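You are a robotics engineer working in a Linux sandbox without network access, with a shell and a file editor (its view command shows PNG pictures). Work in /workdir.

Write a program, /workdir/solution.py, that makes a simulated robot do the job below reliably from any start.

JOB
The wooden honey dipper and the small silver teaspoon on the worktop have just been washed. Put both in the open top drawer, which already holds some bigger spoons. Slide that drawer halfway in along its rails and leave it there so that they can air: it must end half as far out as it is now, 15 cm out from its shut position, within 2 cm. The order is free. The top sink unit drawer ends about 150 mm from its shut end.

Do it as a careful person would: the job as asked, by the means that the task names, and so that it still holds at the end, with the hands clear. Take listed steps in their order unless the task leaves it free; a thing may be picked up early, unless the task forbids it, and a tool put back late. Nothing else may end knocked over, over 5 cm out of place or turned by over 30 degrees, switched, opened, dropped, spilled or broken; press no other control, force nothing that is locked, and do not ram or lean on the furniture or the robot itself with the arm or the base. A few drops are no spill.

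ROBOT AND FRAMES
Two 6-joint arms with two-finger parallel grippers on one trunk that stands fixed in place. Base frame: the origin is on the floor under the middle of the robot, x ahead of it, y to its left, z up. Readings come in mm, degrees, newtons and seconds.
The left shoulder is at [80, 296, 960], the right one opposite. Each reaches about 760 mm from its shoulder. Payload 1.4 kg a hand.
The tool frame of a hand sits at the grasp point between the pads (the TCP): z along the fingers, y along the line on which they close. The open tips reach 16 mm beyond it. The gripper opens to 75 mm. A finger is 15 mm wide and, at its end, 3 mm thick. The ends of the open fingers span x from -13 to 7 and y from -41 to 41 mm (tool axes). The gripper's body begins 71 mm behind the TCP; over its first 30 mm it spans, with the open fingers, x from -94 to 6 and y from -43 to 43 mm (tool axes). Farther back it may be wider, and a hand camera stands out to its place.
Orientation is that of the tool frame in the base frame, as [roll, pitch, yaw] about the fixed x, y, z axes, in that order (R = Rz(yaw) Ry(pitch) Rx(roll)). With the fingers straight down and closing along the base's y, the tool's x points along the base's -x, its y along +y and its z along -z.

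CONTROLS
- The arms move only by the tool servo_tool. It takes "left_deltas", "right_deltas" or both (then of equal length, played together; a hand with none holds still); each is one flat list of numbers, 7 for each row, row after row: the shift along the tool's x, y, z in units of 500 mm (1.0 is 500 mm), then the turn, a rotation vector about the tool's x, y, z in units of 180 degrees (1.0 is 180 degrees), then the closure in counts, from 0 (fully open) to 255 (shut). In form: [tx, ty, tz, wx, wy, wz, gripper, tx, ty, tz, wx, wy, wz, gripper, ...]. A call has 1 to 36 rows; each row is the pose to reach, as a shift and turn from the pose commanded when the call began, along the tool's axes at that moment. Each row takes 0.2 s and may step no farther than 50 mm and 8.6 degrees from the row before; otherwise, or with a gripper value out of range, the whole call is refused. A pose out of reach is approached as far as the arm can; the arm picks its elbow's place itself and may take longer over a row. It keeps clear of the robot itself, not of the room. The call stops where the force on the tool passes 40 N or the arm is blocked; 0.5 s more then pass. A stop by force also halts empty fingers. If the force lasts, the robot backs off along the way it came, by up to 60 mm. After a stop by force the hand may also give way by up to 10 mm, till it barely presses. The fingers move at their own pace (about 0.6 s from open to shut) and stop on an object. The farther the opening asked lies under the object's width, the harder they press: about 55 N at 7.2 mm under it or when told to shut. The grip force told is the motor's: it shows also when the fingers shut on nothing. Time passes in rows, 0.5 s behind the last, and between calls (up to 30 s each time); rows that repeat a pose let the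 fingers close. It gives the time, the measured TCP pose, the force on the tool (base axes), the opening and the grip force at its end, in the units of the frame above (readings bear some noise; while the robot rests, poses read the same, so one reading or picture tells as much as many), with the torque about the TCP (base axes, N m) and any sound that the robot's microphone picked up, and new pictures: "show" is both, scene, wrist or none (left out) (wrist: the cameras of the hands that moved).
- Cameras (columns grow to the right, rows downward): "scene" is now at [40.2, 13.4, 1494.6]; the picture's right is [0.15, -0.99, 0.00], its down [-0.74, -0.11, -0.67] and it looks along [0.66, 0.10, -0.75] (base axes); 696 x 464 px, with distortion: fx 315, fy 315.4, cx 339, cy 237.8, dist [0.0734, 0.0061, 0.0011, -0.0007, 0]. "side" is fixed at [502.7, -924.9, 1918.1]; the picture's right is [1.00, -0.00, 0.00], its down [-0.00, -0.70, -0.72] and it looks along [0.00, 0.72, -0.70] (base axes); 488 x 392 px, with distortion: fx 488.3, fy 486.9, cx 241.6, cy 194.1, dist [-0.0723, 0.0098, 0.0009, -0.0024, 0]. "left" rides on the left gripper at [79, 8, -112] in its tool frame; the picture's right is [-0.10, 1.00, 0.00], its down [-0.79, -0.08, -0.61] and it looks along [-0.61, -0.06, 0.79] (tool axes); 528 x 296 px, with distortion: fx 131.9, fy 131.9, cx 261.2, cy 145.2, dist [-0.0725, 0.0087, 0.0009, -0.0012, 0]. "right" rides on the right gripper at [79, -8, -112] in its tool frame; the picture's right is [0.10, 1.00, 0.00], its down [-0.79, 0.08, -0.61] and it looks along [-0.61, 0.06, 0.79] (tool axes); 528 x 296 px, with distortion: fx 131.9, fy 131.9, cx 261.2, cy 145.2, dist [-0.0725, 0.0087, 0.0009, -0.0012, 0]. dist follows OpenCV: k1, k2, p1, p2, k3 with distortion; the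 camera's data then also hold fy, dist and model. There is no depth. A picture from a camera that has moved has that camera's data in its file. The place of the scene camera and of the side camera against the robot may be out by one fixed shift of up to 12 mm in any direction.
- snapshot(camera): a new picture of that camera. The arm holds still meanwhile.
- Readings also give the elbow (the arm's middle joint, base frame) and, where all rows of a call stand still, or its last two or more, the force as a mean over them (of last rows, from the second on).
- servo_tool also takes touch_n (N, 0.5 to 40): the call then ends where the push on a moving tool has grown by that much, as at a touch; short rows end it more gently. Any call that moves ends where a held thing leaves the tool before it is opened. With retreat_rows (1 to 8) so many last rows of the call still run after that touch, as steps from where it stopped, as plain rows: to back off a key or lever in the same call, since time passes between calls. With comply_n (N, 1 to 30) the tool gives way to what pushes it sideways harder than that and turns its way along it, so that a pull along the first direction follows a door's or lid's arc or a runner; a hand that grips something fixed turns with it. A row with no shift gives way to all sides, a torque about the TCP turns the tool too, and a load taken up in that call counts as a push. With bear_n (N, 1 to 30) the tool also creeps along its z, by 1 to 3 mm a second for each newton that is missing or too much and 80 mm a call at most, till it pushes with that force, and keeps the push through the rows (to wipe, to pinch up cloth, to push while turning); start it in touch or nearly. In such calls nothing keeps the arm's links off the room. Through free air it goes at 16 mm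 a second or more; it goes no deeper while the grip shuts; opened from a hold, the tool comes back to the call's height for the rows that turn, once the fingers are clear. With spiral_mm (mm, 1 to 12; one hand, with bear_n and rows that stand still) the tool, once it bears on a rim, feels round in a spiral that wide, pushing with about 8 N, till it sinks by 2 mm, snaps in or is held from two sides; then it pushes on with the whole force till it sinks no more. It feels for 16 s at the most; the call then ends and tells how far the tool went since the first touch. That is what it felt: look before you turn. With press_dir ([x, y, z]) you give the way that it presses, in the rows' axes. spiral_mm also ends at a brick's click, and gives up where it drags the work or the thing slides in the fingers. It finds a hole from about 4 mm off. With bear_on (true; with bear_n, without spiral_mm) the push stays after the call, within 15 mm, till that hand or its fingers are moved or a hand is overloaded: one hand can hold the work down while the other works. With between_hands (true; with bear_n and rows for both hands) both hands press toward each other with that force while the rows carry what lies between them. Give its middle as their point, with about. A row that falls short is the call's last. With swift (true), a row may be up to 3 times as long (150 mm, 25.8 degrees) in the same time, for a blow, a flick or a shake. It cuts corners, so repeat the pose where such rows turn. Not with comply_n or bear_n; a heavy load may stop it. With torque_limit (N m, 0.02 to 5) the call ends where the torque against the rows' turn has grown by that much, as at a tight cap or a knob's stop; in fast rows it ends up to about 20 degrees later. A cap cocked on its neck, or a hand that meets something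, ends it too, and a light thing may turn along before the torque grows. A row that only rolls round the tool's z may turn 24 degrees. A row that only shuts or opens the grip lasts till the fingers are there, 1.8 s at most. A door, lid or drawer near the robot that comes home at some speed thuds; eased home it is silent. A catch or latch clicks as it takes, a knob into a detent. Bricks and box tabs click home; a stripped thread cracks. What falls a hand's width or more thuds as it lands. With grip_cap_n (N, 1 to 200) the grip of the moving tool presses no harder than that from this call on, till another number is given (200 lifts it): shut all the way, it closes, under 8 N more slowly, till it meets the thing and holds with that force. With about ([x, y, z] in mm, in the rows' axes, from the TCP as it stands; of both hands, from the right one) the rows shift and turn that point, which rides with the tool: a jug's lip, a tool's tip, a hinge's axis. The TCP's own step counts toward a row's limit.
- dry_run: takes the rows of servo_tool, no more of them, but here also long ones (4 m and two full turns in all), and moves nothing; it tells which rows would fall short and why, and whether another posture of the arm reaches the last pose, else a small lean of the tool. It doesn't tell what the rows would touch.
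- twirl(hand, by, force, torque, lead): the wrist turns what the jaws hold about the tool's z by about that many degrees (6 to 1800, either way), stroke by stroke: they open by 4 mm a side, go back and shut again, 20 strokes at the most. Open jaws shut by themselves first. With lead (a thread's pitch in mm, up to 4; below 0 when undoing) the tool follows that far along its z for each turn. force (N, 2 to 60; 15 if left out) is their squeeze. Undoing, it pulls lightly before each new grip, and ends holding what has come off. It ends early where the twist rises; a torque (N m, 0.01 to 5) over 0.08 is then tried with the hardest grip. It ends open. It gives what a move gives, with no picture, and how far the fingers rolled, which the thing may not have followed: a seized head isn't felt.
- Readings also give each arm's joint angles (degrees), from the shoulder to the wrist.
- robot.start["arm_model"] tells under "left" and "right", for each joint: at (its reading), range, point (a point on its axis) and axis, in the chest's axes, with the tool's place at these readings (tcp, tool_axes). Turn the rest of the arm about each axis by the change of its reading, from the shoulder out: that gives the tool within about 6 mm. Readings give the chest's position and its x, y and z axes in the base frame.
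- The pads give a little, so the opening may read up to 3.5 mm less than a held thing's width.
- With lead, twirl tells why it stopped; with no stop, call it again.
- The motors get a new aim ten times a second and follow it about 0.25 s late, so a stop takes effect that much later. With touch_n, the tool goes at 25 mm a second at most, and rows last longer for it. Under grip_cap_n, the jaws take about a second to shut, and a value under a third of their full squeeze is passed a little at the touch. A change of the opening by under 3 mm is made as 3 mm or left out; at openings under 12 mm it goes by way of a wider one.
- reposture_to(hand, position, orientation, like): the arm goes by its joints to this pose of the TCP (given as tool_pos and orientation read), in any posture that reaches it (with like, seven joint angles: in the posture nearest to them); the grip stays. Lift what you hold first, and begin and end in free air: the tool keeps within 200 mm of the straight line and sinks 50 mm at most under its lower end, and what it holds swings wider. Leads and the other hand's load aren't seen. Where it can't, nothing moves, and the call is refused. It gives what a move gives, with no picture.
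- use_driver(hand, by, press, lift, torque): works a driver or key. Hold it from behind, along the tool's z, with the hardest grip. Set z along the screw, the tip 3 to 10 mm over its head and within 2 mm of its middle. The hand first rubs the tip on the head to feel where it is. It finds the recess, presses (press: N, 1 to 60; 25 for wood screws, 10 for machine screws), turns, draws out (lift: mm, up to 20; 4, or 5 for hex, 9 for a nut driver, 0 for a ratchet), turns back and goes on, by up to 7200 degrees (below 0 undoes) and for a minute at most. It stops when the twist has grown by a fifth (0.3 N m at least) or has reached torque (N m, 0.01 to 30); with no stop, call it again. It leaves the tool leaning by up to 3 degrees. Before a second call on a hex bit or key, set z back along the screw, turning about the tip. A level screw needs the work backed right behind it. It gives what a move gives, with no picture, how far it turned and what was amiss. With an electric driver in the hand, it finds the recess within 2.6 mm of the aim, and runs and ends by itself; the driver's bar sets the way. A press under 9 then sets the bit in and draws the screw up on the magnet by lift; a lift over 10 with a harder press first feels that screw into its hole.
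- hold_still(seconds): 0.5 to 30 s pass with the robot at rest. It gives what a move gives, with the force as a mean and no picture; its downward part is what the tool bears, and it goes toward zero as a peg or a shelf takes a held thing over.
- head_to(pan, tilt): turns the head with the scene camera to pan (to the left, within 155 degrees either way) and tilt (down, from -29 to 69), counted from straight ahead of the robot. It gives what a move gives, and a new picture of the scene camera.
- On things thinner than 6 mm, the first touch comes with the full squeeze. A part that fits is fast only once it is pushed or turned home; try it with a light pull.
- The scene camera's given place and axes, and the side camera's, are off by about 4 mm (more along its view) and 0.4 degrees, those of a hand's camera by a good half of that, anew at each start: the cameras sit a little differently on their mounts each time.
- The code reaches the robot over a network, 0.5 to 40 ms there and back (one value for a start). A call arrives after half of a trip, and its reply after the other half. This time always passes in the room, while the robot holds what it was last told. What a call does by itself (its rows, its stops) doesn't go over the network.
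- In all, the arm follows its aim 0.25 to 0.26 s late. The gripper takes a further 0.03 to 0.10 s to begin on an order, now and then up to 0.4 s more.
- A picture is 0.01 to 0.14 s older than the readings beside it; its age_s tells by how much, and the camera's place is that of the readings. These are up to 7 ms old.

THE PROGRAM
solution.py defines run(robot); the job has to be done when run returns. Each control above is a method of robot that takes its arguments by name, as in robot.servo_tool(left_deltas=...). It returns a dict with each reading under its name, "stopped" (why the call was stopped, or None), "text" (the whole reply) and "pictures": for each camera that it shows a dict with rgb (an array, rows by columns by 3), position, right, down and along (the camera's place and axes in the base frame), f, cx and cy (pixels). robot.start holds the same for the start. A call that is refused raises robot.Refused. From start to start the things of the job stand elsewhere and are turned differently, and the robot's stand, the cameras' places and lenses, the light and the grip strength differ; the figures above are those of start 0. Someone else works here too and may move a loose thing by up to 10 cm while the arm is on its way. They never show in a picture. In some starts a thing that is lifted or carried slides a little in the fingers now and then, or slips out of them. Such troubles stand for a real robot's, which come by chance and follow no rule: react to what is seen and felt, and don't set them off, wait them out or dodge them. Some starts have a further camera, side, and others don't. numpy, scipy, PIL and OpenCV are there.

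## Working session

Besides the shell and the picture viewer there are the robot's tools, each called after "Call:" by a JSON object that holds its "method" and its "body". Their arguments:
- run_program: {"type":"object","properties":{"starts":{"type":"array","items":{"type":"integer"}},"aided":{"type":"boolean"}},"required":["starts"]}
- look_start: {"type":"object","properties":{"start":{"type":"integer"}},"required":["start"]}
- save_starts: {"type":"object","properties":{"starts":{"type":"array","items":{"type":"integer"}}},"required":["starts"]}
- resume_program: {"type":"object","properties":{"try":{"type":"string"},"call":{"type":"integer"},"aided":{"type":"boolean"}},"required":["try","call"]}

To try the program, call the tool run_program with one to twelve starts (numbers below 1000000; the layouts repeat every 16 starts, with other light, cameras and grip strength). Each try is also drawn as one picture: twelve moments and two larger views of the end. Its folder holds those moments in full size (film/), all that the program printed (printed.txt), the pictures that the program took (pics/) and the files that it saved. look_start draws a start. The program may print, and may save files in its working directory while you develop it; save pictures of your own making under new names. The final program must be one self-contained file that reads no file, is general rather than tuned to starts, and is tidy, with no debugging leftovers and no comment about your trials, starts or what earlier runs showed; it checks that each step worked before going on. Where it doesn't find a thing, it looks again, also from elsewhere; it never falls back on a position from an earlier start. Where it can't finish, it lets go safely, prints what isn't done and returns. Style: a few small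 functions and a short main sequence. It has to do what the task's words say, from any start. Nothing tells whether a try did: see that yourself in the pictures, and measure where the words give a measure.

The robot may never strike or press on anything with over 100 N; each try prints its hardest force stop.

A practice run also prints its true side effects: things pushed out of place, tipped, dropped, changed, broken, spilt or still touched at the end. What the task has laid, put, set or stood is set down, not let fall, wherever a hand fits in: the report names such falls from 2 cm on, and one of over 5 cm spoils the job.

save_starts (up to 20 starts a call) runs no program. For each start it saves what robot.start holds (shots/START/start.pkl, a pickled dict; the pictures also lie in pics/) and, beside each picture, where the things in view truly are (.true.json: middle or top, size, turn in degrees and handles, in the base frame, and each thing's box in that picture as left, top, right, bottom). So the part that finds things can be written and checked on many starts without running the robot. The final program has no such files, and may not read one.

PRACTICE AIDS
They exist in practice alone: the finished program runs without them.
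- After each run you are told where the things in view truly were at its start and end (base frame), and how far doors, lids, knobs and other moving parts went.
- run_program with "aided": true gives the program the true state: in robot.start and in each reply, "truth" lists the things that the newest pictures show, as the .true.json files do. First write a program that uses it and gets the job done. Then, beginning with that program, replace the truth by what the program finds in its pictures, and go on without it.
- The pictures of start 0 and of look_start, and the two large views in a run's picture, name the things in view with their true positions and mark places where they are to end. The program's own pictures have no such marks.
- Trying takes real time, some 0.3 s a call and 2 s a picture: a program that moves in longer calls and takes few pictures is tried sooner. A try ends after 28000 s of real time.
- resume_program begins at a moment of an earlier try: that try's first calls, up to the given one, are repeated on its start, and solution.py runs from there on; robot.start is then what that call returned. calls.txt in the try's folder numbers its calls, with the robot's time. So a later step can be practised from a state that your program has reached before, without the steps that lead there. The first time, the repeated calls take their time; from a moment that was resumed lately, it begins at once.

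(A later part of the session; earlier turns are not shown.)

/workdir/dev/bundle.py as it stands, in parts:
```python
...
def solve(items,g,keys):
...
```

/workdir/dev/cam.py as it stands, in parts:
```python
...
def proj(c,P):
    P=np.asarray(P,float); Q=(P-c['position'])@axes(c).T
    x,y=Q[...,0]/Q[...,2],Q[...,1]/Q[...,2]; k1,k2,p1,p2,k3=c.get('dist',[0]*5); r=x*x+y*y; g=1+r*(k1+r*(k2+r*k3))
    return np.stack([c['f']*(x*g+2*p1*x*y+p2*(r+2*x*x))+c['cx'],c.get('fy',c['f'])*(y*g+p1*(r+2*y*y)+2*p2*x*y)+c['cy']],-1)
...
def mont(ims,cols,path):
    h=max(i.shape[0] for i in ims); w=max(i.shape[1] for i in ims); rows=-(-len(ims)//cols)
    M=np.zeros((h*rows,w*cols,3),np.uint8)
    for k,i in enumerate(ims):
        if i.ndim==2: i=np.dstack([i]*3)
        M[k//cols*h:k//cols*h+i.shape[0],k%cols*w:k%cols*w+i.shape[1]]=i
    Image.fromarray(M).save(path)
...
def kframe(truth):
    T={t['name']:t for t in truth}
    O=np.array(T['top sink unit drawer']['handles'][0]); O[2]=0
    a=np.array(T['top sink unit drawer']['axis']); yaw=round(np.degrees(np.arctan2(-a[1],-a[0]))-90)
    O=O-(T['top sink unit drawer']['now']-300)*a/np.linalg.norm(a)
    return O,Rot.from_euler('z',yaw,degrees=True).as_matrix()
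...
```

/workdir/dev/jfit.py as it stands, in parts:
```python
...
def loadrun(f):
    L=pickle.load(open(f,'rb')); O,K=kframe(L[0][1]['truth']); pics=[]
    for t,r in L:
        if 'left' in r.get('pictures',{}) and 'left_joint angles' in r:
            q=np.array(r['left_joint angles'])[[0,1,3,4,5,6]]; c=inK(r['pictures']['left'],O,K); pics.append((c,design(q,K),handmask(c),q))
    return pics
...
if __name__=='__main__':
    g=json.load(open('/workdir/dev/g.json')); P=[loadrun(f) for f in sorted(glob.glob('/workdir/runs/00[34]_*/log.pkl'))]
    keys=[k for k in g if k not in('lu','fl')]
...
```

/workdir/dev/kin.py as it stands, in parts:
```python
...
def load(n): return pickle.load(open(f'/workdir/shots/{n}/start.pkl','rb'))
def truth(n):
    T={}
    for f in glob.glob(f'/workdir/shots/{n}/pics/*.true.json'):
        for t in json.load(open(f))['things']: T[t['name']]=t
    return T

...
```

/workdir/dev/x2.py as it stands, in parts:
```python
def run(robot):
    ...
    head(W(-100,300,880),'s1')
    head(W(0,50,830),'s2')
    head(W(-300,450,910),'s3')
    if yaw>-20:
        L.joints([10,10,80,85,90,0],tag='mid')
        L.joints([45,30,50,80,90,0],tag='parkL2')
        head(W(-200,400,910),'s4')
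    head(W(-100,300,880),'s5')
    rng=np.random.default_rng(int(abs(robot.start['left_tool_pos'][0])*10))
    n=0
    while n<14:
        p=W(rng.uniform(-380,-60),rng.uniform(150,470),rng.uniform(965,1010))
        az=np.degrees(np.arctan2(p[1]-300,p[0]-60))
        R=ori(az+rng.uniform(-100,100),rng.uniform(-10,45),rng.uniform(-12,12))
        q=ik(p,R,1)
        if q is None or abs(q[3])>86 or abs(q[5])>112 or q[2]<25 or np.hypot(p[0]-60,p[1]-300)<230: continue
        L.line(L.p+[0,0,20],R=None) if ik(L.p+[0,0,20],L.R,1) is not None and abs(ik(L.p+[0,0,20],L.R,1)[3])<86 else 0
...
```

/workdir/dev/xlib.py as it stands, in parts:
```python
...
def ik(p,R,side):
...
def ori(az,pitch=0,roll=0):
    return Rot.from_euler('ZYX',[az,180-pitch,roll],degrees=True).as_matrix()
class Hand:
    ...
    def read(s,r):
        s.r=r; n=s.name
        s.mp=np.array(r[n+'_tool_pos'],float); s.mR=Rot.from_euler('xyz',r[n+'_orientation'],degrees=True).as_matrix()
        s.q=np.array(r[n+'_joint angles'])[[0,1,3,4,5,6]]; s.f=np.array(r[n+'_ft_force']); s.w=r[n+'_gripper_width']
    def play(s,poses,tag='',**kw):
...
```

```bash
cd /workdir; cat > /tmp/a.py <<'E'
import sys,itertools;sys.path.insert(0,'/workdir/dev')
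from xlib import *
from kin import truth
lo=np.array([-140,-80,24,-84,6,-112]);hi=np.array([165,112,170,84,174,112])
def ok(p,R):
    q=ik(p,R,1); return q is not None and (q>lo).all() and (q<hi).all()
def rmax(rel,th,ph,z):
    R=ori(rel,th,ph); b=0
    for r in range(400,760,10):
        if ok(np.array([60+r,300,z]),R): b=r
    return b
for z in (926,785):
  print('z',z)
  for ph in (0,10,20):
    print(' roll',ph)
    for rel in (0,15,30,45,60,75,90,105,120,135):
        print('  ',rel,[max(rmax(rel,th,s*ph,z) for s in(-1,1)) for th in(-45,-30,-15,0,15,30,40,45,50)])
E
python3 /tmp/a.py
```

```text
z 926
 roll 0
   0 [0, 0, 0, 420, 500, 570, 620, 640, 660]
   15 [0, 0, 0, 420, 500, 570, 610, 640, 660]
   30 [0, 0, 0, 430, 500, 560, 600, 620, 640]
   45 [0, 0, 0, 430, 500, 550, 580, 590, 610]
   60 [0, 0, 0, 440, 490, 530, 550, 560, 570]
   75 [0, 0, 420, 450, 480, 500, 510, 510, 520]
   90 [420, 450, 460, 460, 460, 450, 430, 410, 0]
   105 [530, 520, 500, 470, 440, 0, 0, 0, 0]
   120 [580, 570, 520, 0, 0, 0, 0, 0, 0]
   135 [0, 0, 0, 0, 0, 0, 0, 0, 0]
 roll 10
   0 [0, 0, 0, 420, 500, 570, 620, 640, 660]
   15 [0, 0, 0, 440, 510, 580, 620, 640, 660]
   30 [0, 0, 0, 460, 520, 580, 620, 640, 660]
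   45 [0, 0, 400, 480, 530, 580, 610, 630, 640]
   60 [0, 0, 450, 500, 530, 570, 590, 600, 610]
   75 [400, 450, 490, 510, 530, 550, 560, 570, 570]
   90 [510, 520, 530, 530, 530, 520, 520, 520, 510]
   105 [580, 570, 550, 540, 510, 480, 0, 0, 0]
   120 [540, 510, 470, 0, 0, 0, 0, 0, 0]
   135 [0, 0, 0, 0, 0, 0, 0, 0, 0]
 roll 20
   0 [0, 0, 0, 410, 500, 560, 610, 630, 650]
   15 [0, 0, 0, 450, 520, 590, 630, 650, 670]
   30 [0, 0, 400, 480, 540, 600, 640, 660, 670]
   45 [0, 0, 450, 510, 560, 610, 640, 650, 670]
   60 [0, 450, 500, 530, 570, 600, 630, 640, 650]
   75 [490, 520, 540, 560, 570, 590, 610, 610, 620]
   90 [570, 570, 570, 570, 570, 570, 570, 570, 570]
   105 [630, 620, 600, 580, 560, 550, 530, 520, 500]
   120 [450, 420, 0, 0, 0, 0, 0, 0, 0]
   135 [550, 460, 0, 0, 0, 0, 0, 0, 0]
z 785
 roll 0
   0 [0, 0, 410, 480, 540, 610, 650, 670, 680]
   15 [0, 0, 420, 480, 540, 610, 640, 660, 680]
   30 [0, 0, 430, 490, 540, 600, 630, 650, 660]
   45 [0, 0, 440, 490, 540, 580, 610, 630, 640]
   60 [0, 410, 470, 500, 530, 560, 580, 590, 600]
   75 [410, 460, 490, 510, 530, 540, 550, 550, 550]
   90 [490, 500, 520, 520, 520, 520, 510, 510, 500]
   105 [550, 550, 540, 530, 520, 0, 0, 0, 0]
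   120 [580, 590, 520, 0, 0, 0, 0, 0, 0]
   135 [0, 0, 0, 0, 0, 0, 0, 0, 0]
 roll 10
   0 [0, 0, 410, 480, 540, 610, 650, 660, 680]
   15 [0, 0, 430, 490, 550, 610, 650, 670, 690]
   30 [0, 0, 450, 510, 560, 620, 650, 670, 680]
   45 [0, 410, 470, 520, 570, 610, 640, 660, 670]
   60 [400, 460, 500, 540, 570, 600, 620, 630, 640]
   75 [470, 500, 530, 550, 570, 590, 590, 600, 600]
   90 [530, 550, 560, 570, 570, 560, 560, 560, 550]
   105 [600, 590, 590, 580, 560, 540, 0, 0, 0]
   120 [560, 550, 530, 0, 0, 0, 0, 0, 0]
   135 [0, 0, 0, 0, 0, 0, 0, 0, 0]
 roll 20
   0 [0, 0, 410, 480, 540, 600, 640, 660, 670]
   15 [0, 0, 440, 500, 560, 620, 660, 670, 690]
   30 [0, 400, 470, 520, 580, 630, 670, 680, 700]
   45 [0, 450, 500, 550, 590, 640, 670, 680, 690]
   60 [450, 500, 530, 570, 600, 640, 660, 670, 670]
   75 [520, 550, 570, 590, 610, 630, 640, 640, 650]
   90 [580, 590, 600, 610, 610, 610, 610, 600, 600]
   105 [640, 640, 630, 620, 600, 580, 570, 560, 550]
   120 [510, 500, 480, 450, 0, 0, 0, 0, 0]
   135 [550, 460, 0, 0, 0, 0, 0, 0, 0]
```

```bash
cd /workdir; cat > dev/p1.py <<'E'
"""Put the honey dipper and the teaspoon into the open drawer and slide the drawer halfway in.

Lengths are in mm and angles in degrees. The work is planned in the unit's frame: its origin is on the floor under
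the handle of the drawer as it is found, u runs to the right along the worktop, v into the unit and z up.
"""
import itertools

import cv2
import numpy as np
from scipy.ndimage import gaussian_filter1d
from scipy.spatial.transform import Rotation

# ---------------------------------------------------------------- the sink unit

TOP, UNDERSIDE, EDGE, RIGHT_END, BACK = 910., 880., 295.5, 321., 915.
FLOOR, WALL_TOP, INNER, OUTER = 767., 844.5, 256.5, 269.5
FACE, FACE_INNER, FACE_HALF, FACE_TOP, FACE_FOOT = 35., 53., 298.5, 876., 735.
FOUND_OUT, WANTED_OUT = 300., 150.
UP = np.array([0., 0., 1.])


def solids(slid):
    """The worktop and the drawer, pushed in by `slid`, as boxes (lowest corner, highest corner)."""
    face, inner = FACE + slid, FACE_INNER + slid
    return np.array([[(-1500, EDGE, UNDERSIDE), (RIGHT_END, BACK, TOP)],
                     [(-FACE_HALF, face, FACE_FOOT), (FACE_HALF, inner, FACE_TOP)],
                     [(-OUTER, inner, 750), (-INNER, BACK, WALL_TOP)],
                     [(INNER, inner, 750), (OUTER, BACK, WALL_TOP)],
                     [(-OUTER, inner, 700), (OUTER, BACK, FLOOR)]])


def outline(slid):
    """The straight edges of the unit as (one end, other end, 1 if the edge slides with the drawer)."""
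    face, inner = FACE + slid, FACE_INNER + slid
    edges = [((-900, EDGE, z), (RIGHT_END, EDGE, z), 0) for z in (TOP, UNDERSIDE)]
    edges += [((RIGHT_END, EDGE, TOP), (RIGHT_END, 500, TOP), 0), ((INNER, inner, FLOOR), (INNER, 400, FLOOR), 0)]
    edges += [((u, inner, WALL_TOP), (u, 350, WALL_TOP), 0) for u in (-OUTER, -INNER, INNER, OUTER)]
    edges += [((-FACE_HALF, v, z), (FACE_HALF, v, z), 1) for v, z in ((face, FACE_TOP), (inner, FACE_TOP), (face, FACE_FOOT))]
    edges += [((u, face, FACE_FOOT), (u, face, FACE_TOP), 1) for u in (-FACE_HALF, FACE_HALF)]
    return [(np.array(a, float), np.array(b, float), slides) for a, b, slides in edges]


# ---------------------------------------------------------------- geometry and kinematics

def turn(rotvec):
    return Rotation.from_rotvec(rotvec, degrees=True).as_matrix()


def turn_between(a, b):
    """The rotation vector, in the outer frame's axes, that turns the axes a into the axes b."""
    return Rotation.from_matrix(b @ a.T).as_rotvec(degrees=True)


def tool_axes(heading, pitch, roll):
    """Fingers down with the camera behind them, seen along `heading`; pitch swings the tips ahead, roll aside."""
    angles = np.stack(np.broadcast_arrays(heading, 180 - np.asarray(pitch), roll), -1)
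    return Rotation.from_euler('ZYX', angles, degrees=True).as_matrix()


def level(heading):
    a = np.radians(heading)
    return np.stack([np.cos(a), np.sin(a), np.zeros_like(a)], -1)


def bearing(v):
    return np.degrees(np.arctan2(v[..., 1], v[..., 0]))


def dot(a, b):
    return (a * b).sum(-1)


def grid(*ranges):
    return [g.ravel() for g in np.meshgrid(*ranges, indexing='ij')]


UPPER_ARM, FOREARM, FOREARM_RISE, WRIST_LINK, HAND_LENGTH, HAND_CRANK = 264., 245., 60., 74., 166.3, 44.
JOINT_LOW, JOINT_HIGH = np.array([-144, -80, 24, -83, 8, -113]), np.array([168, 112, 168, 83, 172, 113])


def forward(q, side):
    """The TCP, the tool's axes and the chain (shoulder, elbow, wrist, hand's root) in the base frame."""
    q = np.radians(q)[..., None]
    out = level(-side * np.degrees(q[..., 0, 0]))
    aside = np.cross(UP, out)

    def way(angle):
        return np.sin(angle) * out + np.cos(angle) * UP
    fore = q[..., 1, :] + q[..., 2, :]
    link, swing, spin = fore + q[..., 3, :], side * (q[..., 4, :] - np.pi / 2), -side * q[..., 5, :]
    shoulder = np.array([60., 300. * side, 960.]) + 20 * out
    elbow = shoulder + UPPER_ARM * way(q[..., 1, :])
    wrist = elbow + FOREARM * way(fore) + FOREARM_RISE * way(fore - np.pi / 2)
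    root = wrist + WRIST_LINK * way(link)
    z = np.cos(swing) * way(link) + np.sin(swing) * aside
    x = np.cos(spin) * way(link + np.pi / 2) + np.sin(spin) * np.cross(z, way(link + np.pi / 2))
    return root + HAND_LENGTH * z + HAND_CRANK * x, np.stack([x, np.cross(z, x), z], -1), np.stack([shoulder, elbow, wrist, root], -2)


def inverse(p, axes, side):
    """The joint angles for a pose in the base frame; NaN where the arm is too short."""
    x, z = axes[..., 0], axes[..., 2]
    root = p - HAND_LENGTH * z - HAND_CRANK * x - np.array([60., 300. * side, 960.])
    out = level(bearing(root))
    link = np.arctan2(dot(z, out), z[..., 2]) % (2 * np.pi)
    r, h = dot(root, out) - 20 - WRIST_LINK * np.sin(link), root[..., 2] - WRIST_LINK * np.cos(link)
    fore = np.hypot(FOREARM, FOREARM_RISE)
    cos = (r * r + h * h - UPPER_ARM ** 2 - fore ** 2) / (2 * UPPER_ARM * fore)
    bend = np.arccos(np.where(np.abs(cos) <= 1, cos, np.nan))
    lean = np.arctan2(r, h) - np.arctan2(fore * np.sin(bend), UPPER_ARM + fore * np.cos(bend))
    elbow = bend + np.arctan2(FOREARM_RISE, FOREARM)
    swing = np.arcsin(np.clip(dot(z, np.cross(UP, out)), -1, 1))
    x0 = np.cos(link)[..., None] * out - np.sin(link)[..., None] * UP
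    spin = np.arctan2(dot(x, np.cross(z, x0)), dot(x, x0))
    return np.degrees(np.stack([-side * np.radians(bearing(root)), lean, elbow, link - lean - elbow,
                                np.pi / 2 + side * swing, -side * spin], -1))


def joint_margin(q):
    """How many degrees are left to the nearest joint's end; negative for a pose out of reach."""
    return np.nan_to_num(np.minimum(q - JOINT_LOW, JOINT_HIGH - q).min(-1), nan=-99)


# ---------------------------------------------------------------- pictures and the fit of the unit's edges

class View:
    """A picture with its camera's pose in the unit's frame; `blind` marks where the camera sees its own hand."""

    def __init__(self, picture, blind, place, axes, slid):
        self.picture, self.blind, self.place, self.axes, self.slid = picture, blind, place, axes, slid

    def moved(self, step):
        """The view after a step of the camera's place (3), its turn (3) and the drawer (1)."""
        return View(self.picture, self.blind, self.place + step[:3], turn(step[3:6]) @ self.axes, self.slid + step[6])

    def project(self, points):
        c = self.picture
        k1, k2, p1, p2, k3 = c.get('dist', np.zeros(5))
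        ray = (points - self.place) @ self.axes
        depth = np.maximum(ray[..., 2], 0.3 * np.linalg.norm(ray, axis=-1))
        x, y = ray[..., 0] / depth, ray[..., 1] / depth
        r = x * x + y * y
        gain = 1 + r * (k1 + r * (k2 + r * k3))
        pixels = np.stack([c['f'] * (x * gain + 2 * p1 * x * y + p2 * (r + 2 * x * x)) + c['cx'],
                           c.get('fy', c['f']) * (y * gain + p1 * (r + 2 * y * y) + 2 * p2 * x * y) + c['cy']], -1)
        return np.where((depth > ray[..., 2])[..., None], -99, pixels).astype(np.float32)

    def sees(self, points):
        """Which points lie in the picture and are hidden neither by the hand nor by the unit."""
        seen = sample((~self.blind).astype(np.float32), self.project(points)) > 0.99
        with np.errstate(divide='ignore', invalid='ignore'):
            for low, high in solids(self.slid):
                a, b = (low + 1 - self.place) / (points - self.place), (high - 1 - self.place) / (points - self.place)
                enter, leave = np.minimum(a, b).max(-1), np.maximum(a, b).min(-1)
                seen &= ~((enter < leave) & (enter < 1) & (leave > 0))
        return seen

    def log_colours(self):
        image = np.log(np.asarray(self.picture['rgb'], np.float32) + 20)
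        image[self.blind] = np.nan
        return image


def sample(image, pixels, outside=0.):
    rows = np.ascontiguousarray(pixels.reshape(len(pixels), -1, 2), np.float32)
    values = cv2.remap(image, rows, None, cv2.INTER_LINEAR, borderValue=(outside,) * 3)
    return values.reshape(pixels.shape[:-1] + image.shape[2:])


def edge_pieces(view, pixels_long=14):
    """The unit's edges that the view shows, cut into short pieces: starts, ends and whether they slide."""
    pieces = []
    for a, b, slides in outline(view.slid):
        points = np.linspace(a, b, int(np.linalg.norm(b - a) / 2) + 2)
        pixels, first = view.project(points), None
        for i, seen in enumerate(view.sees(points)):
            if not seen or first is None:
                first = i if seen else None
            elif np.hypot(*(pixels[i] - pixels[first])) >= pixels_long:
                pieces.append((points[first], points[i], slides))
                first = i
    return [np.array(column) for column in zip(*pieces)]


def edge_candidates(view, starts, ends, reach):
    """For each piece its normal in the picture, and the offsets and weights of the clearest edges along it."""
    line = view.project(np.linspace(starts, ends, 12, axis=1))
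    along = line[:, -1] - line[:, 0]
    normal = along[:, ::-1] * (-1, 1) / np.linalg.norm(along, axis=1, keepdims=True)
    offsets = np.arange(-reach, reach + 0.1, 0.5)
    strips = sample(view.log_colours(), line[:, None] + normal[:, None, None] * offsets[:, None, None], np.nan)
    slope = 2 * gaussian_filter1d(strips, 1.2, axis=1, order=1, truncate=3)
    strength, scatter = np.sqrt((slope.mean(2) ** 2).mean(2)), slope.var(2).mean(2)
    before, here, after = strength[:, :-2], strength[:, 1:-1], strength[:, 2:]
    peak = (here > before) & (here >= after)
    weight = np.where(peak, here ** 2 / (here ** 2 + 0.012 ** 2 + 0.8 * scatter[:, 1:-1]), 0)
    where = offsets[1:-1] + np.where(peak, 0.25 * (before - after) / (before - 2 * here + after - 1e-9), 0)
    best = np.argsort(-weight, 1)[:, :6]
    return normal, np.take_along_axis(where, best, 1), np.take_along_axis(weight, best, 1)


def fit_edges(view, cov):
    """The step (see View.moved) that lays the unit's edges on the picture's, its covariance and each piece's fit."""
    step, stiffness = np.zeros(7), np.linalg.inv(cov)
    for reach, blurs in ((26, (2.5, 2, 2, 1.5, 1.5, 1, 1, .7)), (6, (1.2, 1, .7, .7, .5, .5)), (3, (.7, .5, .5, .5))):
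        now = view.moved(step)
        pieces = edge_pieces(now)
        if not pieces:
            return np.zeros(7), cov, np.zeros(1)
        starts, ends, slides = pieces
        normal, where, weight = edge_candidates(now, starts, ends, reach)
        middle = (starts + ends) / 2
        jac = np.stack([dot(now.moved(d).project(middle + np.outer(slides, (0, d[6], 0))) - now.project(middle), normal)
                        for d in 0.1 * np.eye(7)], 1) / 0.1
        tries = np.zeros((1, 7))
        if reach > 6:
            tries = np.random.default_rng(0).multivariate_normal(np.zeros(7), cov, 3000)
            rough = (weight * np.exp(-0.5 * ((where - (tries @ jac.T)[..., None]) / 2.5) ** 2)).max(2).sum(1)
            tries = tries[np.argsort(-rough)[:60]]
        for blur in blurs:
            miss = where - (tries @ jac.T)[..., None]
            match = weight * np.exp(-0.5 * (miss / blur) ** 2)
            pull = match / (match.sum(2, keepdims=True) + 0.3) / (3 * blur ** 2)
            info = (pull.sum(2)[:, None] * jac.T) @ jac + stiffness
            tries = tries + np.linalg.solve(info, ((pull * miss).sum(2) @ jac - (tries + step) @ stiffness)[..., None])[..., 0]
        best = np.argmax(match.max(2).sum(1) - 0.5 * dot((tries + step) @ stiffness, tries + step))
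        step = step + tries[best]
    return step, np.linalg.inv(info[best]), match[best].max(1)


def camera_pose(picture):
    return np.array(picture['position'], float), np.array([picture[k] for k in ('right', 'down', 'along')], float).T


def guess_unit(picture, cell=8., count=6):
    """Likely places (x, y, heading) of the unit in the base frame, from a coarse search for its level edges."""
    view = View(picture, np.zeros(picture['rgb'].shape[:2], bool), *camera_pose(picture), 0.)
    grey, pad = view.log_colours().mean(2), 150
    x, y = np.meshgrid(*[np.arange(-900, 1500, cell / 2)] * 2)
    edges = [(a, b) for a, b, _ in outline(0) if a[2] == b[2]]
    fields = {}
    for z in {a[2] for a, _ in edges}:
        flat = sample(grey, view.project(np.dstack([x, y + (-300), np.full_like(x, z)])), np.nan)
        slope = np.nan_to_num(cv2.Sobel(flat, -1, 1, 0) + 1j * cv2.Sobel(flat, -1, 0, 1)) / 8
        field = slope ** 2 / (np.abs(slope) ** 2 + 0.015 ** 2)
        fields[z] = np.pad(cv2.GaussianBlur(np.dstack([field.real, field.imag]), (0, 0), 1.5)[::2, ::2], ((pad,) * 2,) * 2 + ((0, 0),))
    size, found = len(x) // 2, []
    for heading in np.arange(-180, 180, 2.):
        axes, score = turn(heading * UP), np.zeros((size, size), np.float32)
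        for a, b in edges:
            way = np.radians(2 * bearing(axes @ (b - a)))
            response = fields[a[2]] @ -np.float32([np.cos(way), np.sin(way)])
            for i, j, _ in np.rint(np.linspace(a, b, int(np.linalg.norm(b - a) / 40)) @ axes.T / cell).astype(int) + pad:
                score += response[j:j + size, i:i + size]
        j, i = np.unravel_index(score.argmax(), score.shape)
        found.append((score[j, i], x[2 * j, 2 * i], y[2 * j, 2 * i] - 300, heading))
    return [np.array(f[1:]) for f in sorted(found, reverse=True)[:count]]


class Belief:
    """A Kalman filter for what the readings don't tell: where the unit and its drawer are, how the cameras sit on
    their mounts, and how far the working arm's joints truly are from their readings."""
    UNIT, SLID, HEAD, JOINTS, SAG, MOUNT = slice(0, 3), 3, slice(4, 10), slice(10, 16), slice(16, 19), slice(19, 25)
    SPREAD = [15, 15, 1.5, 2] + [6, 6, 6, .4, .4, .4] + [1, 1, 1, 2, 2, 4] + [.5, .5, .5] + [1.5, 1.5, 1.5, .25, .25, .25]
    PICTURE_SPREAD = np.array([.8, .8, .8, .2, .2, .2, .1])

    def __init__(self, unit, side=1):
        self.x, self.cov, self.side = np.r_[unit, np.zeros(22)], np.diag(np.square(self.SPREAD)), side

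    def copy(self, step=0.):
        other = Belief(self.x[self.UNIT], self.side)
        other.x, other.cov = self.x + step, self.cov.copy()
        return other

    def to_unit(self, p, axes=np.eye(3)):
        frame = turn(self.x[2] * UP)
        return (p - (self.x[0], self.x[1], 0)) @ frame, frame.T @ axes

    def to_base(self, p, axes=np.eye(3)):
        frame = turn(self.x[2] * UP)
        return p @ frame.T + (self.x[0], self.x[1], 0), frame @ axes

    def joint_errors(self, q):
        """Fixed offsets, and a sag of the three pitch joints that grows as their links lie flatter."""
        flat = np.sin(np.radians(np.cumsum(q[..., 1:4], -1)))
        return self.x[self.JOINTS] + np.pad(flat * self.x[self.SAG], [(0, 0)] * (q.ndim - 1) + [(1, 2)])

    def pose(self, q):
        """The true pose of the tool, in the unit's frame, at the joint readings q."""
        return self.to_unit(*forward(q + self.joint_errors(q), self.side)[:2])

    def joints(self, p, axes):
        """The joint readings at which the tool truly has this pose."""
        q = inverse(*self.to_base(p, axes), self.side)
        return q - self.joint_errors(q)

    def view(self, picture, hand=None):
        """The picture as a View; `hand` is the working hand's reading if that hand's camera took it."""
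        place, axes = camera_pose(picture)
        blind = np.zeros(picture['rgb'].shape[:2], bool)
        if hand is None:
            error = self.x[self.HEAD]
            return View(picture, blind, *self.to_unit(place + error[:3], axes @ turn(error[3:])), self.x[self.SLID])
        error, (p, tool) = self.x[self.MOUNT], self.pose(hand.q)
        place, axes = (place - hand.p) @ hand.axes, hand.axes.T @ axes
        in_tool = View(picture, blind, place, axes, 0.)
        for part in hand_parts(hand.width):
            hull = cv2.convexHull(np.rint(in_tool.project(part)).astype(np.int32))
            cv2.fillConvexPoly(blind.view(np.uint8), hull, 1)
        return View(picture, blind, p + tool @ (place + error[:3]), tool @ axes @ turn(error[3:]), self.x[self.SLID])

    def learn(self, picture, hand=None):
        """Update from the unit's edges in the picture. Gives the fitted view and how well each piece fits."""
        view = self.view(picture, hand)
        others = [self.copy(0.1 * d).view(picture, hand) for d in np.eye(len(self.x))]
        jac = np.array([[*(o.place - view.place), *turn_between(view.axes, o.axes), o.slid - view.slid] for o in others]).T / 0.1
        before = jac @ self.cov @ jac.T + np.diag(self.PICTURE_SPREAD ** 2)
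        step, after, match = fit_edges(view, before)
        gain = self.cov @ jac.T @ np.linalg.inv(before)
        self.x, self.cov = self.x + gain @ step, self.cov + gain @ (after - before) @ gain.T
        return view.moved(step), match


def hand_parts(width):
    """Convex parts that enclose the hand, in the tool's axes, as far as its own camera sees them."""
    fingers = [np.array([(x, s * (width / 2 + y), z) for x, y, z in ((7, -2, 18), (7, 5, 18), (-14, -2, 18), (-14, 5, 18),
               (-2, -3, -62), (-2, 30, -62), (-70, -3, -50), (-70, 30, -50))]) for s in (-1, 1)]
    body = np.array(list(itertools.product((-94, 8), (-50, 50), (-66, -101))), float)
    motor = np.array(list(itertools.product((-60, -12), (-32, 32), (-101, -150))), float)
    return fingers + [body, motor]


class Reading:
    """What the robot tells of one hand: joint angles, pose in the base frame, opening."""

    def __init__(self, reply, name):
        self.q = np.array(reply[name + '_joint angles'], float)[[0, 1, 3, 4, 5, 6]]
        self.p = np.array(reply[name + '_tool_pos'], float)
        self.axes = Rotation.from_euler('xyz', reply[name + '_orientation'], degrees=True).as_matrix()
        self.width = reply[name + '_gripper_width']
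E
cat > /tmp/a.py <<'E'
import sys,time,json,glob;sys.path.insert(0,'/workdir/dev')
from p1 import *
from kin import load,truth
from cam import kframe,mont,pickle
np.set_printoptions(precision=1,suppress=True,linewidth=190)
for n in range(16):
    s=load(n); O,K=kframe(list(truth(n).values())); t=time.time()
    G=guess_unit(s['pictures']['scene']); t1=time.time()-t; out=[]
    for g in G:
        b=Belief(g); v,m=b.learn(s['pictures']['scene']); out.append((m.sum(),m.mean(),b))
    sc,q,b=max(out,key=lambda o:o[0])
    print(n,O[:2],G[0],b.x[:4]-np.r_[O[:2],bearing(K[:,0]),0],round(q,2),np.array([o[0] for o in out]),round(t1,1),round(time.time()-t,1))
ims=[]
L=dict(pickle.load(open('runs/003_start0/log.pkl','rb')))
for t in('look4','look5','start'):
    r=L[t]; h=Reading(r,'left'); v=b.view(r['pictures']['left'],h); im=r['pictures']['left']['rgb'].copy(); im[v.blind,0]+=60; ims.append(cv2.resize(im[100:,140:400],None,fx=2,fy=2))
    print(forward(h.q,1)[0]-h.p, inverse(h.p,h.axes,1)-h.q)
mont(ims,3,'view/z.png')
E
python3 /tmp/a.py
```

```text
0 [ 536. -282.] [ 540. -280.  -44.] [1.6 6.1 0.1 0.7] 0.67 [96.7 95.4 96.7 95.2 96.6 42.6] 1.0 1.7
1 [ 536. -282.] [ 548. -280.  -44.] [-5.7  4.5 -0.3 -0.8] 0.7 [110.1 110.1 110.2 110.  110.4  18.6] 1.0 1.7
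2 [ 536. -282.] [ 548. -288.  -46.] [ 7.   0.1 -0.1  0.3] 0.72 [105.8 106.5 106.1 105.3 106.3 105. ] 1.0 1.7
3 [ 466. -211.] [ 468. -200.  -44.] [ 3.7 10.9 -0.   0.3] 0.77 [102.2 102.2 102.1  21.3 102.1  19.7] 1.0 1.6
4 [ 466. -211.] [ 484. -216.  -44.] [ 5.4 -3.6 -0.3  0.8] 0.7 [90.7 90.8 90.7 91.2 36.9 89.9] 1.1 1.7
5 [ 536. -282.] [ 532. -280.  -44.] [ 0.9 -0.   0.2  0.1] 0.72 [112.  111.9 111.7 111.9 111.9 111.6] 1.1 1.8
6 [ 536. -282.] [ 532. -272.  -46.] [ 1.5  7.1 -0.1 -1.1] 0.64 [92.7 92.1 91.9 16.7 15.2 11.7] 1.1 1.6
7 [ 536. -282.] [ 548. -280.  -44.] [10.3  1.   0.5  0.6] 0.56 [95.8 95.9 95.8 95.6 46.3 95.2] 1.1 1.8
8 [479. 180.] [468. 184.   0.] [-2.4  6.7  0.2 -0.3] 0.51 [86.6 35.6 37.3 40.7 35.2 36.9] 1.0 1.5
9 [ 536. -282.] [ 532. -288.  -44.] [-5.5 -1.9 -0.1  0.9] 0.7 [85.2 85.6 84.9 85.6 84.6 81.6] 1.0 1.6
10 [ 466. -211.] [ 476. -216.  -44.] [ 2.8 -1.2  0.1 -0.9] 0.64 [98.  97.8 97.9 82.7 97.  46.3] 1.0 1.7
11 [479. 180.] [468. 184.   0.] [-3.8  3.2  0.1 -0.4] 0.79 [117.6 117.  116.6 117.  116.8 115.8] 1.1 1.8
12 [ 466. -211.] [ 468. -208.  -44.] [ 7.  -0.9  0.2 -0.3] 0.57 [76.3 76.4 76.5 37.8 37.6 76.4] 1.1 1.6
13 [479. 180.] [484. 192.   0.] [-1.3  9.2  0.1 -0.3] 0.68 [103.  102.8 103.4 102.3  45.2 104.4] 1.0 1.7
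14 [ 466. -211.] [ 460. -216.  -44.] [-6.  -4.6 -0.5  0.4] 0.73 [103.2 103.4 104.  104.9 104.3  45.2] 1.1 1.8
15 [ 466. -211.] [ 452. -200.  -46.] [-8.6  8.1 -0.5 -1. ] 0.64 [109.7 109.5 110.  109.6  15.7  17.1] 1.1 1.8
[ 0.2 -0.1  0.2] [0. 0. 0. 0. 0. 0.]
[-0.  -0.1  0.2] [-0.  -0.   0.1 -0.  -0.1 -0.1]
[ 0.2 -0.2  0.1] [-0.  -0.   0.1 -0.   0.  -0. ]
```

View /workdir/view/z.png

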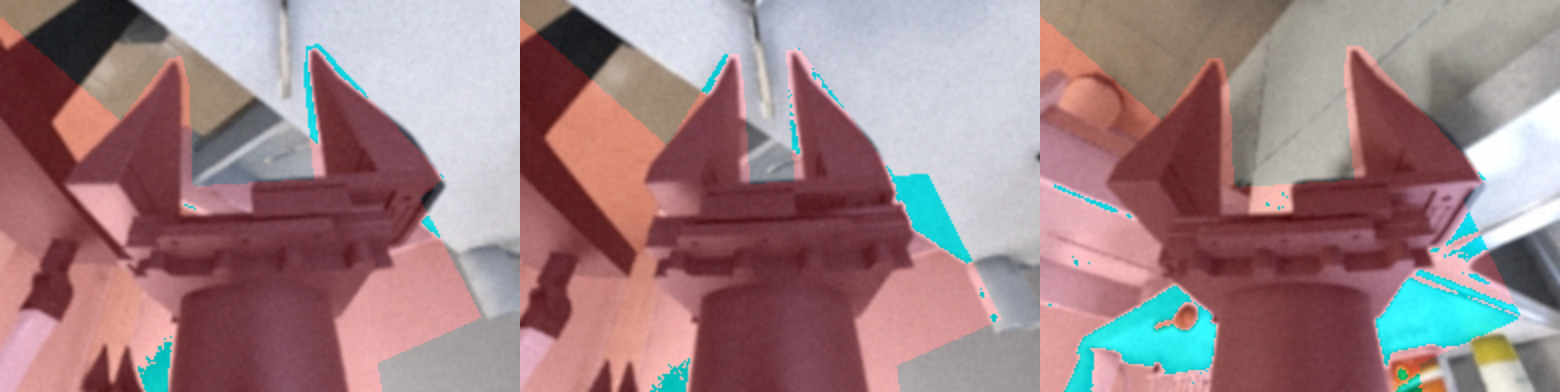

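```bash
cd /workdir; sed -i 's/(-101, -150))/(-101, -118))/' dev/p1.py; cat > dev/util.py <<'E'
import sys,time,json,glob,pickle;sys.path.insert(0,'/workdir/dev')
from kin import load,truth
from cam import kframe,mont
import numpy as np
np.set_printoptions(precision=1,suppress=True,linewidth=190)
E
cat > /tmp/a.py <<'E'
import sys;sys.path.insert(0,'/workdir/dev')
from util import *
from p1 import *
ims=[];VS=[]
for f in sorted(glob.glob('runs/00[34]_*/log.pkl')):
    L=pickle.load(open(f,'rb')); O,K=kframe(L[0][1]['truth'])
    b=Belief(np.r_[O[:2],bearing(K[:,0])]+[5,-5,.3]); b.learn(L[0][1]['pictures']['scene']); qs=[]
    W=[r for t,r in L[1:] if 'left' in r.get('pictures',{})]
    for r in W:
        h=Reading(r,'left'); v0=b.view(r['pictures']['left'],h); v,m=b.learn(r['pictures']['left'],h); qs.append((int(m.mean()*100),round(float(np.linalg.norm(v.place-v0.place)),1)))
    print(f,b.x[:4]-np.r_[O[:2],bearing(K[:,0]),0],b.x[10:]); print('   ',qs)
    for r in W:
        v,m=b.copy().learn(r['pictures']['left'],Reading(r,'left'))
        for t in r['truth']:
            if t['name'] in('teaspoon','honey dipper'):
                c=K.T@(t['centre']-O); d=K.T@level(t['yaw']); VS.append((t['name'],v,c,d))
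pickle.dump(VS,open('/tmp/vs.pkl','wb'))
for nm in('teaspoon','honey dipper'):
    S=[]
    for n,v,c,d in VS:
        if n!=nm or not v.sees(np.array([c+70*d,c,c-70*d])).all(): continue
        w=v.place-c; dist=np.linalg.norm(w); side=np.cross(UP,d); w2=w-d*(w@d); el=np.degrees(np.arctan2(w2[2],abs(w2@side)))
        if dist>190: continue
        e=np.cross(w2,d); e/=np.linalg.norm(e); e*=np.sign(e[2])
        s,t=np.meshgrid(np.arange(-80,80,1/3),np.arange(24,-24,-1/3)); im=sample(v.picture['rgb'].astype(np.float32),v.project(c+s[...,None]*d+t[...,None]*e)).astype(np.uint8)
        im[72,::6]=(255,0,0); im[::6,30::30]=(0,0,255); cv2.putText(im,f'{el:.0f} {dist:.0f}',(0,12),0,.4,(255,0,0)); S.append((el,im))
    S.sort(key=lambda a:a[0]); ims+=[S[int(i)][1] for i in np.linspace(0,len(S)-1,9)]
mont(ims,3,'view/z.png')
E
python3 /tmp/a.py
```

```text
runs/003_start0/log.pkl [-4.3  3.9  0.2  0.4] [-1.1  0.4  0.1  2.8 -0.7 -1.3  0.2 -0.   0.5 -0.4 -1.5 -1.3  0.  -0.   0.1]
    [(72, 7.8), (74, 1.8), (80, 1.8), (57, 1.3), (61, 0.5), (47, 4.7), (73, 2.0)]
runs/004_start1/log.pkl [ 0.2  4.1  0.1 -0.9] [-0.4 -0.3  0.3  0.9 -0.5 -3.2  0.  -0.   0.2  1.5  0.1 -1.7 -0.1  0.1  0.1]
    [(73, 9.8), (74, 1.8), (65, 3.3), (58, 1.0), (59, 1.2), (80, 0.2), (76, 0.6), (73, 1.4), (54, 1.1), (77, 0.3), (77, 1.0), (83, 0.5), (78, 0.9), (80, 0.7)]
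runs/004_start13/log.pkl [-11.7  -0.    0.6  -0.3] [-0.3  0.2  0.3  3.1  0.1  6.8  0.   0.2  0.6  0.4  1.3  0.3 -0.1  0.  -0.1]
    [(77, 14.2), (64, 6.4), (82, 4.9), (70, 0.8), (79, 0.9), (87, 0.8), (68, 1.8), (81, 2.0), (74, 0.9), (71, 1.0), (80, 1.1), (57, 0.6), (74, 0.6), (82, 1.1)]
runs/004_start4/log.pkl [4.4 0.1 0.2 2.3] [-0.1 -0.1 -0.4  1.  -1.6 -2.5 -0.8 -0.2  0.2  0.6 -0.8 -1.4 -0.1  0.3  0.3]
    [(74, 8.2), (61, 5.4), (44, 4.0), (56, 3.1), (64, 2.0), (31, 0.9), (76, 1.9), (73, 1.1), (70, 0.7), (55, 2.4), (56, 1.5), (58, 1.2), (61, 0.8), (50, 2.9)]
runs/004_start8/log.pkl [ 6.4  2.5 -0.   0.5] [-0.3  0.1 -0.2 -1.6 -0.7  0.7 -0.2 -0.   0.7 -2.  -0.5 -0.8 -0.3 -0.1 -0.1]
    [(79, 2.6), (80, 5.0), (68, 2.1), (74, 0.9), (66, 1.9), (76, 1.6), (75, 2.1), (67, 1.9), (56, 0.2), (58, 0.1), (44, 1.4), (75, 0.4), (69, 0.3), (60, 1.1)]
```

View /workdir/view/z.png

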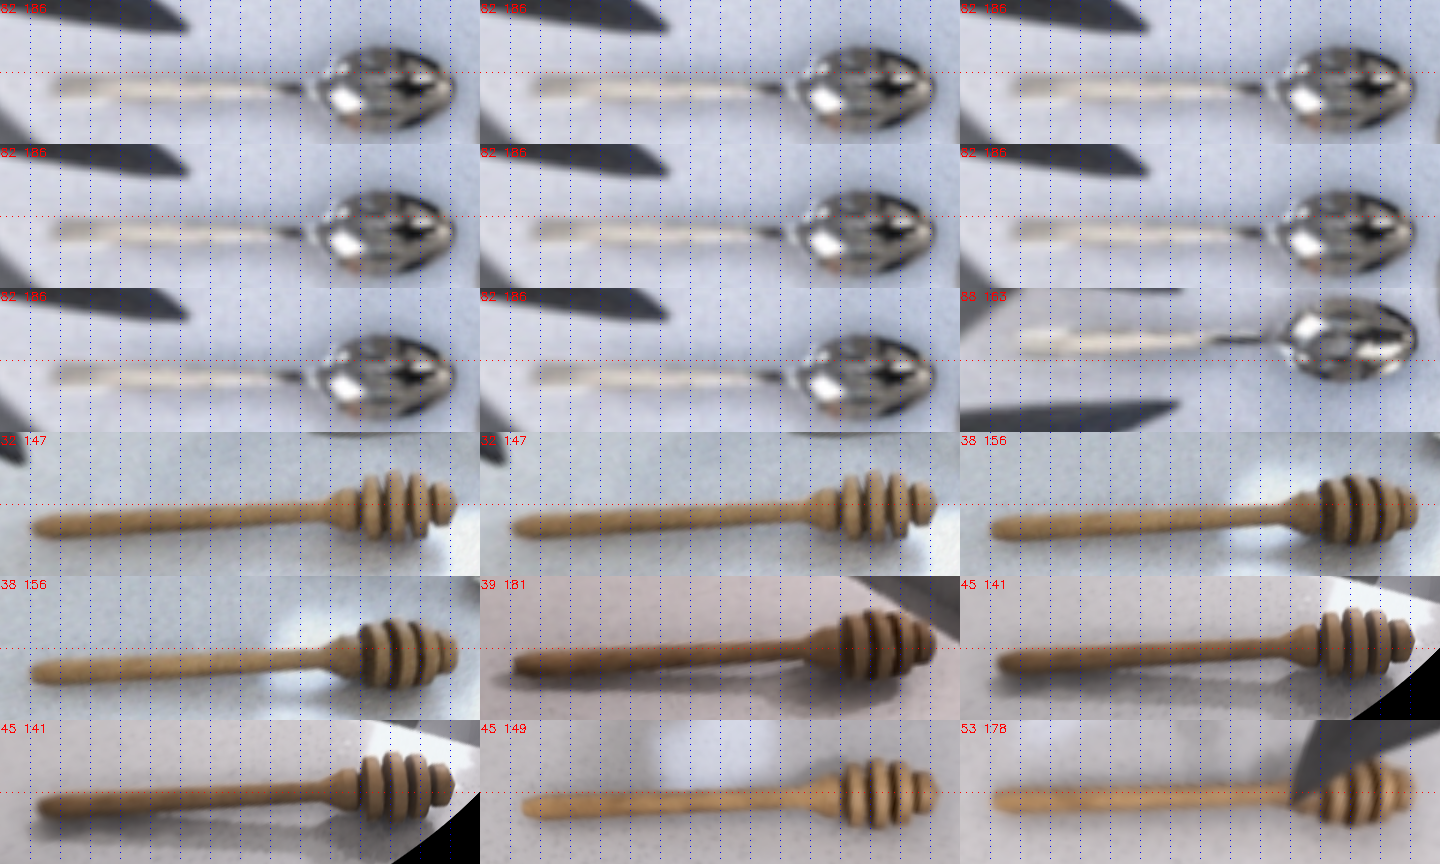

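```bash
cd /workdir; cat > /tmp/a.py <<'E'
import sys;sys.path.insert(0,'/workdir/dev')
from util import *
from p1 import *
VS=pickle.load(open('/tmp/vs.pkl','rb'));S=[]
for n,v,c,d in VS:
    if n!='teaspoon' or not v.sees(np.array([c+50*d,c,c-50*d])).all(): continue
    w=v.place-c; dist=np.linalg.norm(w); side=np.cross(UP,d); w2=w-d*(w@d); el=np.degrees(np.arctan2(w2[2],abs(w2@side)))
    if dist>300: continue
    e=np.cross(w2,d); e/=np.linalg.norm(e); e*=np.sign(e[2])
    s,t=np.meshgrid(np.arange(-80,80,1/3),np.arange(24,-24,-1/3)); im=sample(v.picture['rgb'].astype(np.float32),v.project(c+s[...,None]*d+t[...,None]*e)).astype(np.uint8)
    im[72,::6]=(255,0,0); im[::6,30::30]=(0,0,255); cv2.putText(im,f'{el:.0f} {dist:.0f}',(0,12),0,.4,(255,0,0)); S.append((el,im))
S.sort(key=lambda a:a[0]); print(len(S)); mont([s[1] for s in S][:15],3,'view/z.png')
E
python3 /tmp/a.py
```

```text
14
```

View /workdir/view/z.png

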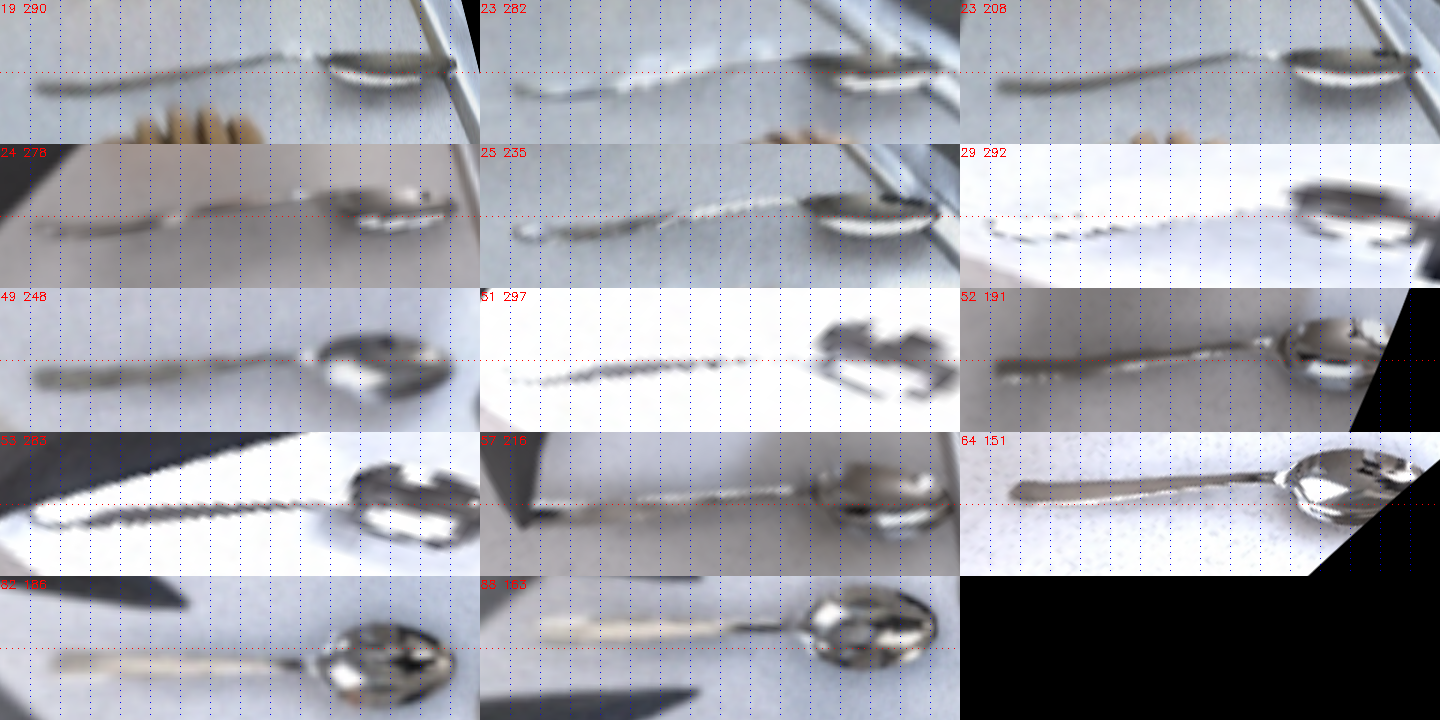

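```bash
cd /workdir; cat > /tmp/a.py <<'E'
import sys;sys.path.insert(0,'/workdir/dev')
from util import *
from p1 import *
seen=set();ims=[]
for f in sorted(glob.glob('runs/00[34]_*/log.pkl')):
    L=pickle.load(open(f,'rb')); O,K=kframe(L[0][1]['truth'])
    for t,r in L:
        for t in r.get('truth',[]):
            if 'size' in t and 'centre' in t and t['name'] not in('teaspoon','honey dipper'): seen.add((t['name'],tuple((K.T@(t['centre']-O)).round().tolist()),tuple(t['size']),round(t['yaw']-bearing(K[:,0]))))
for s in sorted(seen): print(s)
L=dict(pickle.load(open('runs/003_start0/log.pkl','rb'))); O,K=kframe(L['start']['truth'])
b=Belief(np.r_[O[:2],bearing(K[:,0])]); b.learn(L['scene']['pictures']['scene'])
for t in ('look1','look2','look3','look7'): b.learn(L[t]['pictures']['left'],Reading(L[t],'left'))
def spheres(w,side=1):
    fin=[(x,s*(w/2+y),z,r) for s in(-1,1) for x,y,z,r in((5,1.5,14,2),(-11,1.5,14,2),(-5,8,-20,9),(-28,8,-22,9),(-15,15,-60,15),(-55,15,-60,15))]
    return np.array(fin+[(x,y,-86,15) for x in(-79,-44,-9) for y in(-34,34)]+[(-44,0,-120,32),(-44,0,-155,32),(85,8*side,-120,20),(50,4*side,-115,8)])
for t in ('look1','look3','look4','look5','look6','look7'):
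    r=L[t]; h=Reading(r,'left'); v=b.view(r['pictures']['scene']); p,A=b.pose(h.q); S=spheres(h.width); P=p+S[:,:3]@A.T
    ch=b.to_unit(forward(h.q+b.joint_errors(h.q),1)[2])[0]; P=np.r_[P,ch]; rad=np.r_[S[:,3],50,55,45,42]
    c=v.project(p[None]+A@[-20,0,-100])[0].astype(int); k=4
    im=cv2.resize(r['pictures']['scene']['rgb'][c[1]-60:c[1]+55,c[0]-60:c[0]+60],None,fx=k,fy=k,interpolation=cv2.INTER_CUBIC); im=(255*(im/255)**.6).astype(np.uint8)
    for u,rr,pp in zip(v.project(P),rad,P): cv2.circle(im,tuple(((u-c+60+.5)*k).astype(int).tolist()),int(rr*315/((pp-v.place)@v.axes[:,2])*k),(255,0,0),1)
    ims.append(im)
mont(ims,3,'view/z.png')
E
python3 /tmp/a.py
```

```text
('bar spoon', (101.0, 260.0, 771.0), (290.0, 24.0, 7.0), 89)
('bar spoon', (102.0, 260.0, 771.0), (290.0, 24.0, 7.0), 89)
('cap of the washing-up liquid', (-429.0, 838.0, 1126.0), (21.0, 21.0, 16.0), 0)
('cap of the washing-up liquid', (-336.0, 838.0, 1126.0), (21.0, 21.0, 16.0), 0)
('dish rack', (11.0, 648.0, 973.0), (420.0, 320.0, 125.0), 0)
('dish rack', (28.0, 648.0, 973.0), (420.0, 320.0, 125.0), 0)
('dish rack', (55.0, 637.0, 973.0), (420.0, 320.0, 125.0), 9)
('dish rack', (71.0, 607.0, 973.0), (420.0, 320.0, 125.0), 0)
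('dish rack', (104.0, 648.0, 973.0), (420.0, 320.0, 125.0), 0)
('measuring cup', (191.0, 440.0, 793.0), (165.0, 78.0, 52.0), 95)
('spoon', (-199.0, 200.0, 776.0), (189.0, 39.0, 18.0), 93)
('spoon', (-139.0, 209.0, 776.0), (189.0, 39.0, 18.0), 88)
('spoon', (-139.0, 210.0, 776.0), (189.0, 39.0, 18.0), 88)
('spoon', (-139.0, 211.0, 776.0), (189.0, 39.0, 18.0), 88)
('spray bottle', (-309.0, 798.0, 1045.0), (111.0, 58.0, 270.0), 0)
('spray bottle', (-292.0, 798.0, 1045.0), (111.0, 58.0, 270.0), 0)
('spray bottle', (-249.0, 758.0, 1045.0), (111.0, 58.0, 270.0), 0)
('spray bottle', (-215.0, 798.0, 1045.0), (111.0, 58.0, 270.0), 0)
('spray bottle', (-211.0, 798.0, 1045.0), (111.0, 58.0, 270.0), 0)
('used mug', (141.0, 388.0, 957.0), (116.0, 78.0, 95.0), 90)
('used mug', (158.0, 388.0, 957.0), (116.0, 78.0, 95.0), 90)
('used mug', (202.0, 347.0, 957.0), (116.0, 78.0, 95.0), 90)
('used mug', (234.0, 388.0, 957.0), (116.0, 78.0, 95.0), 90)
('washing-up liquid', (-429.0, 838.0, 1019.0), (62.0, 62.0, 219.0), 0)
('washing-up liquid', (-368.0, 797.0, 1019.0), (62.0, 62.0, 219.0), 0)
('washing-up liquid', (-336.0, 838.0, 1019.0), (62.0, 62.0, 219.0), 0)
```

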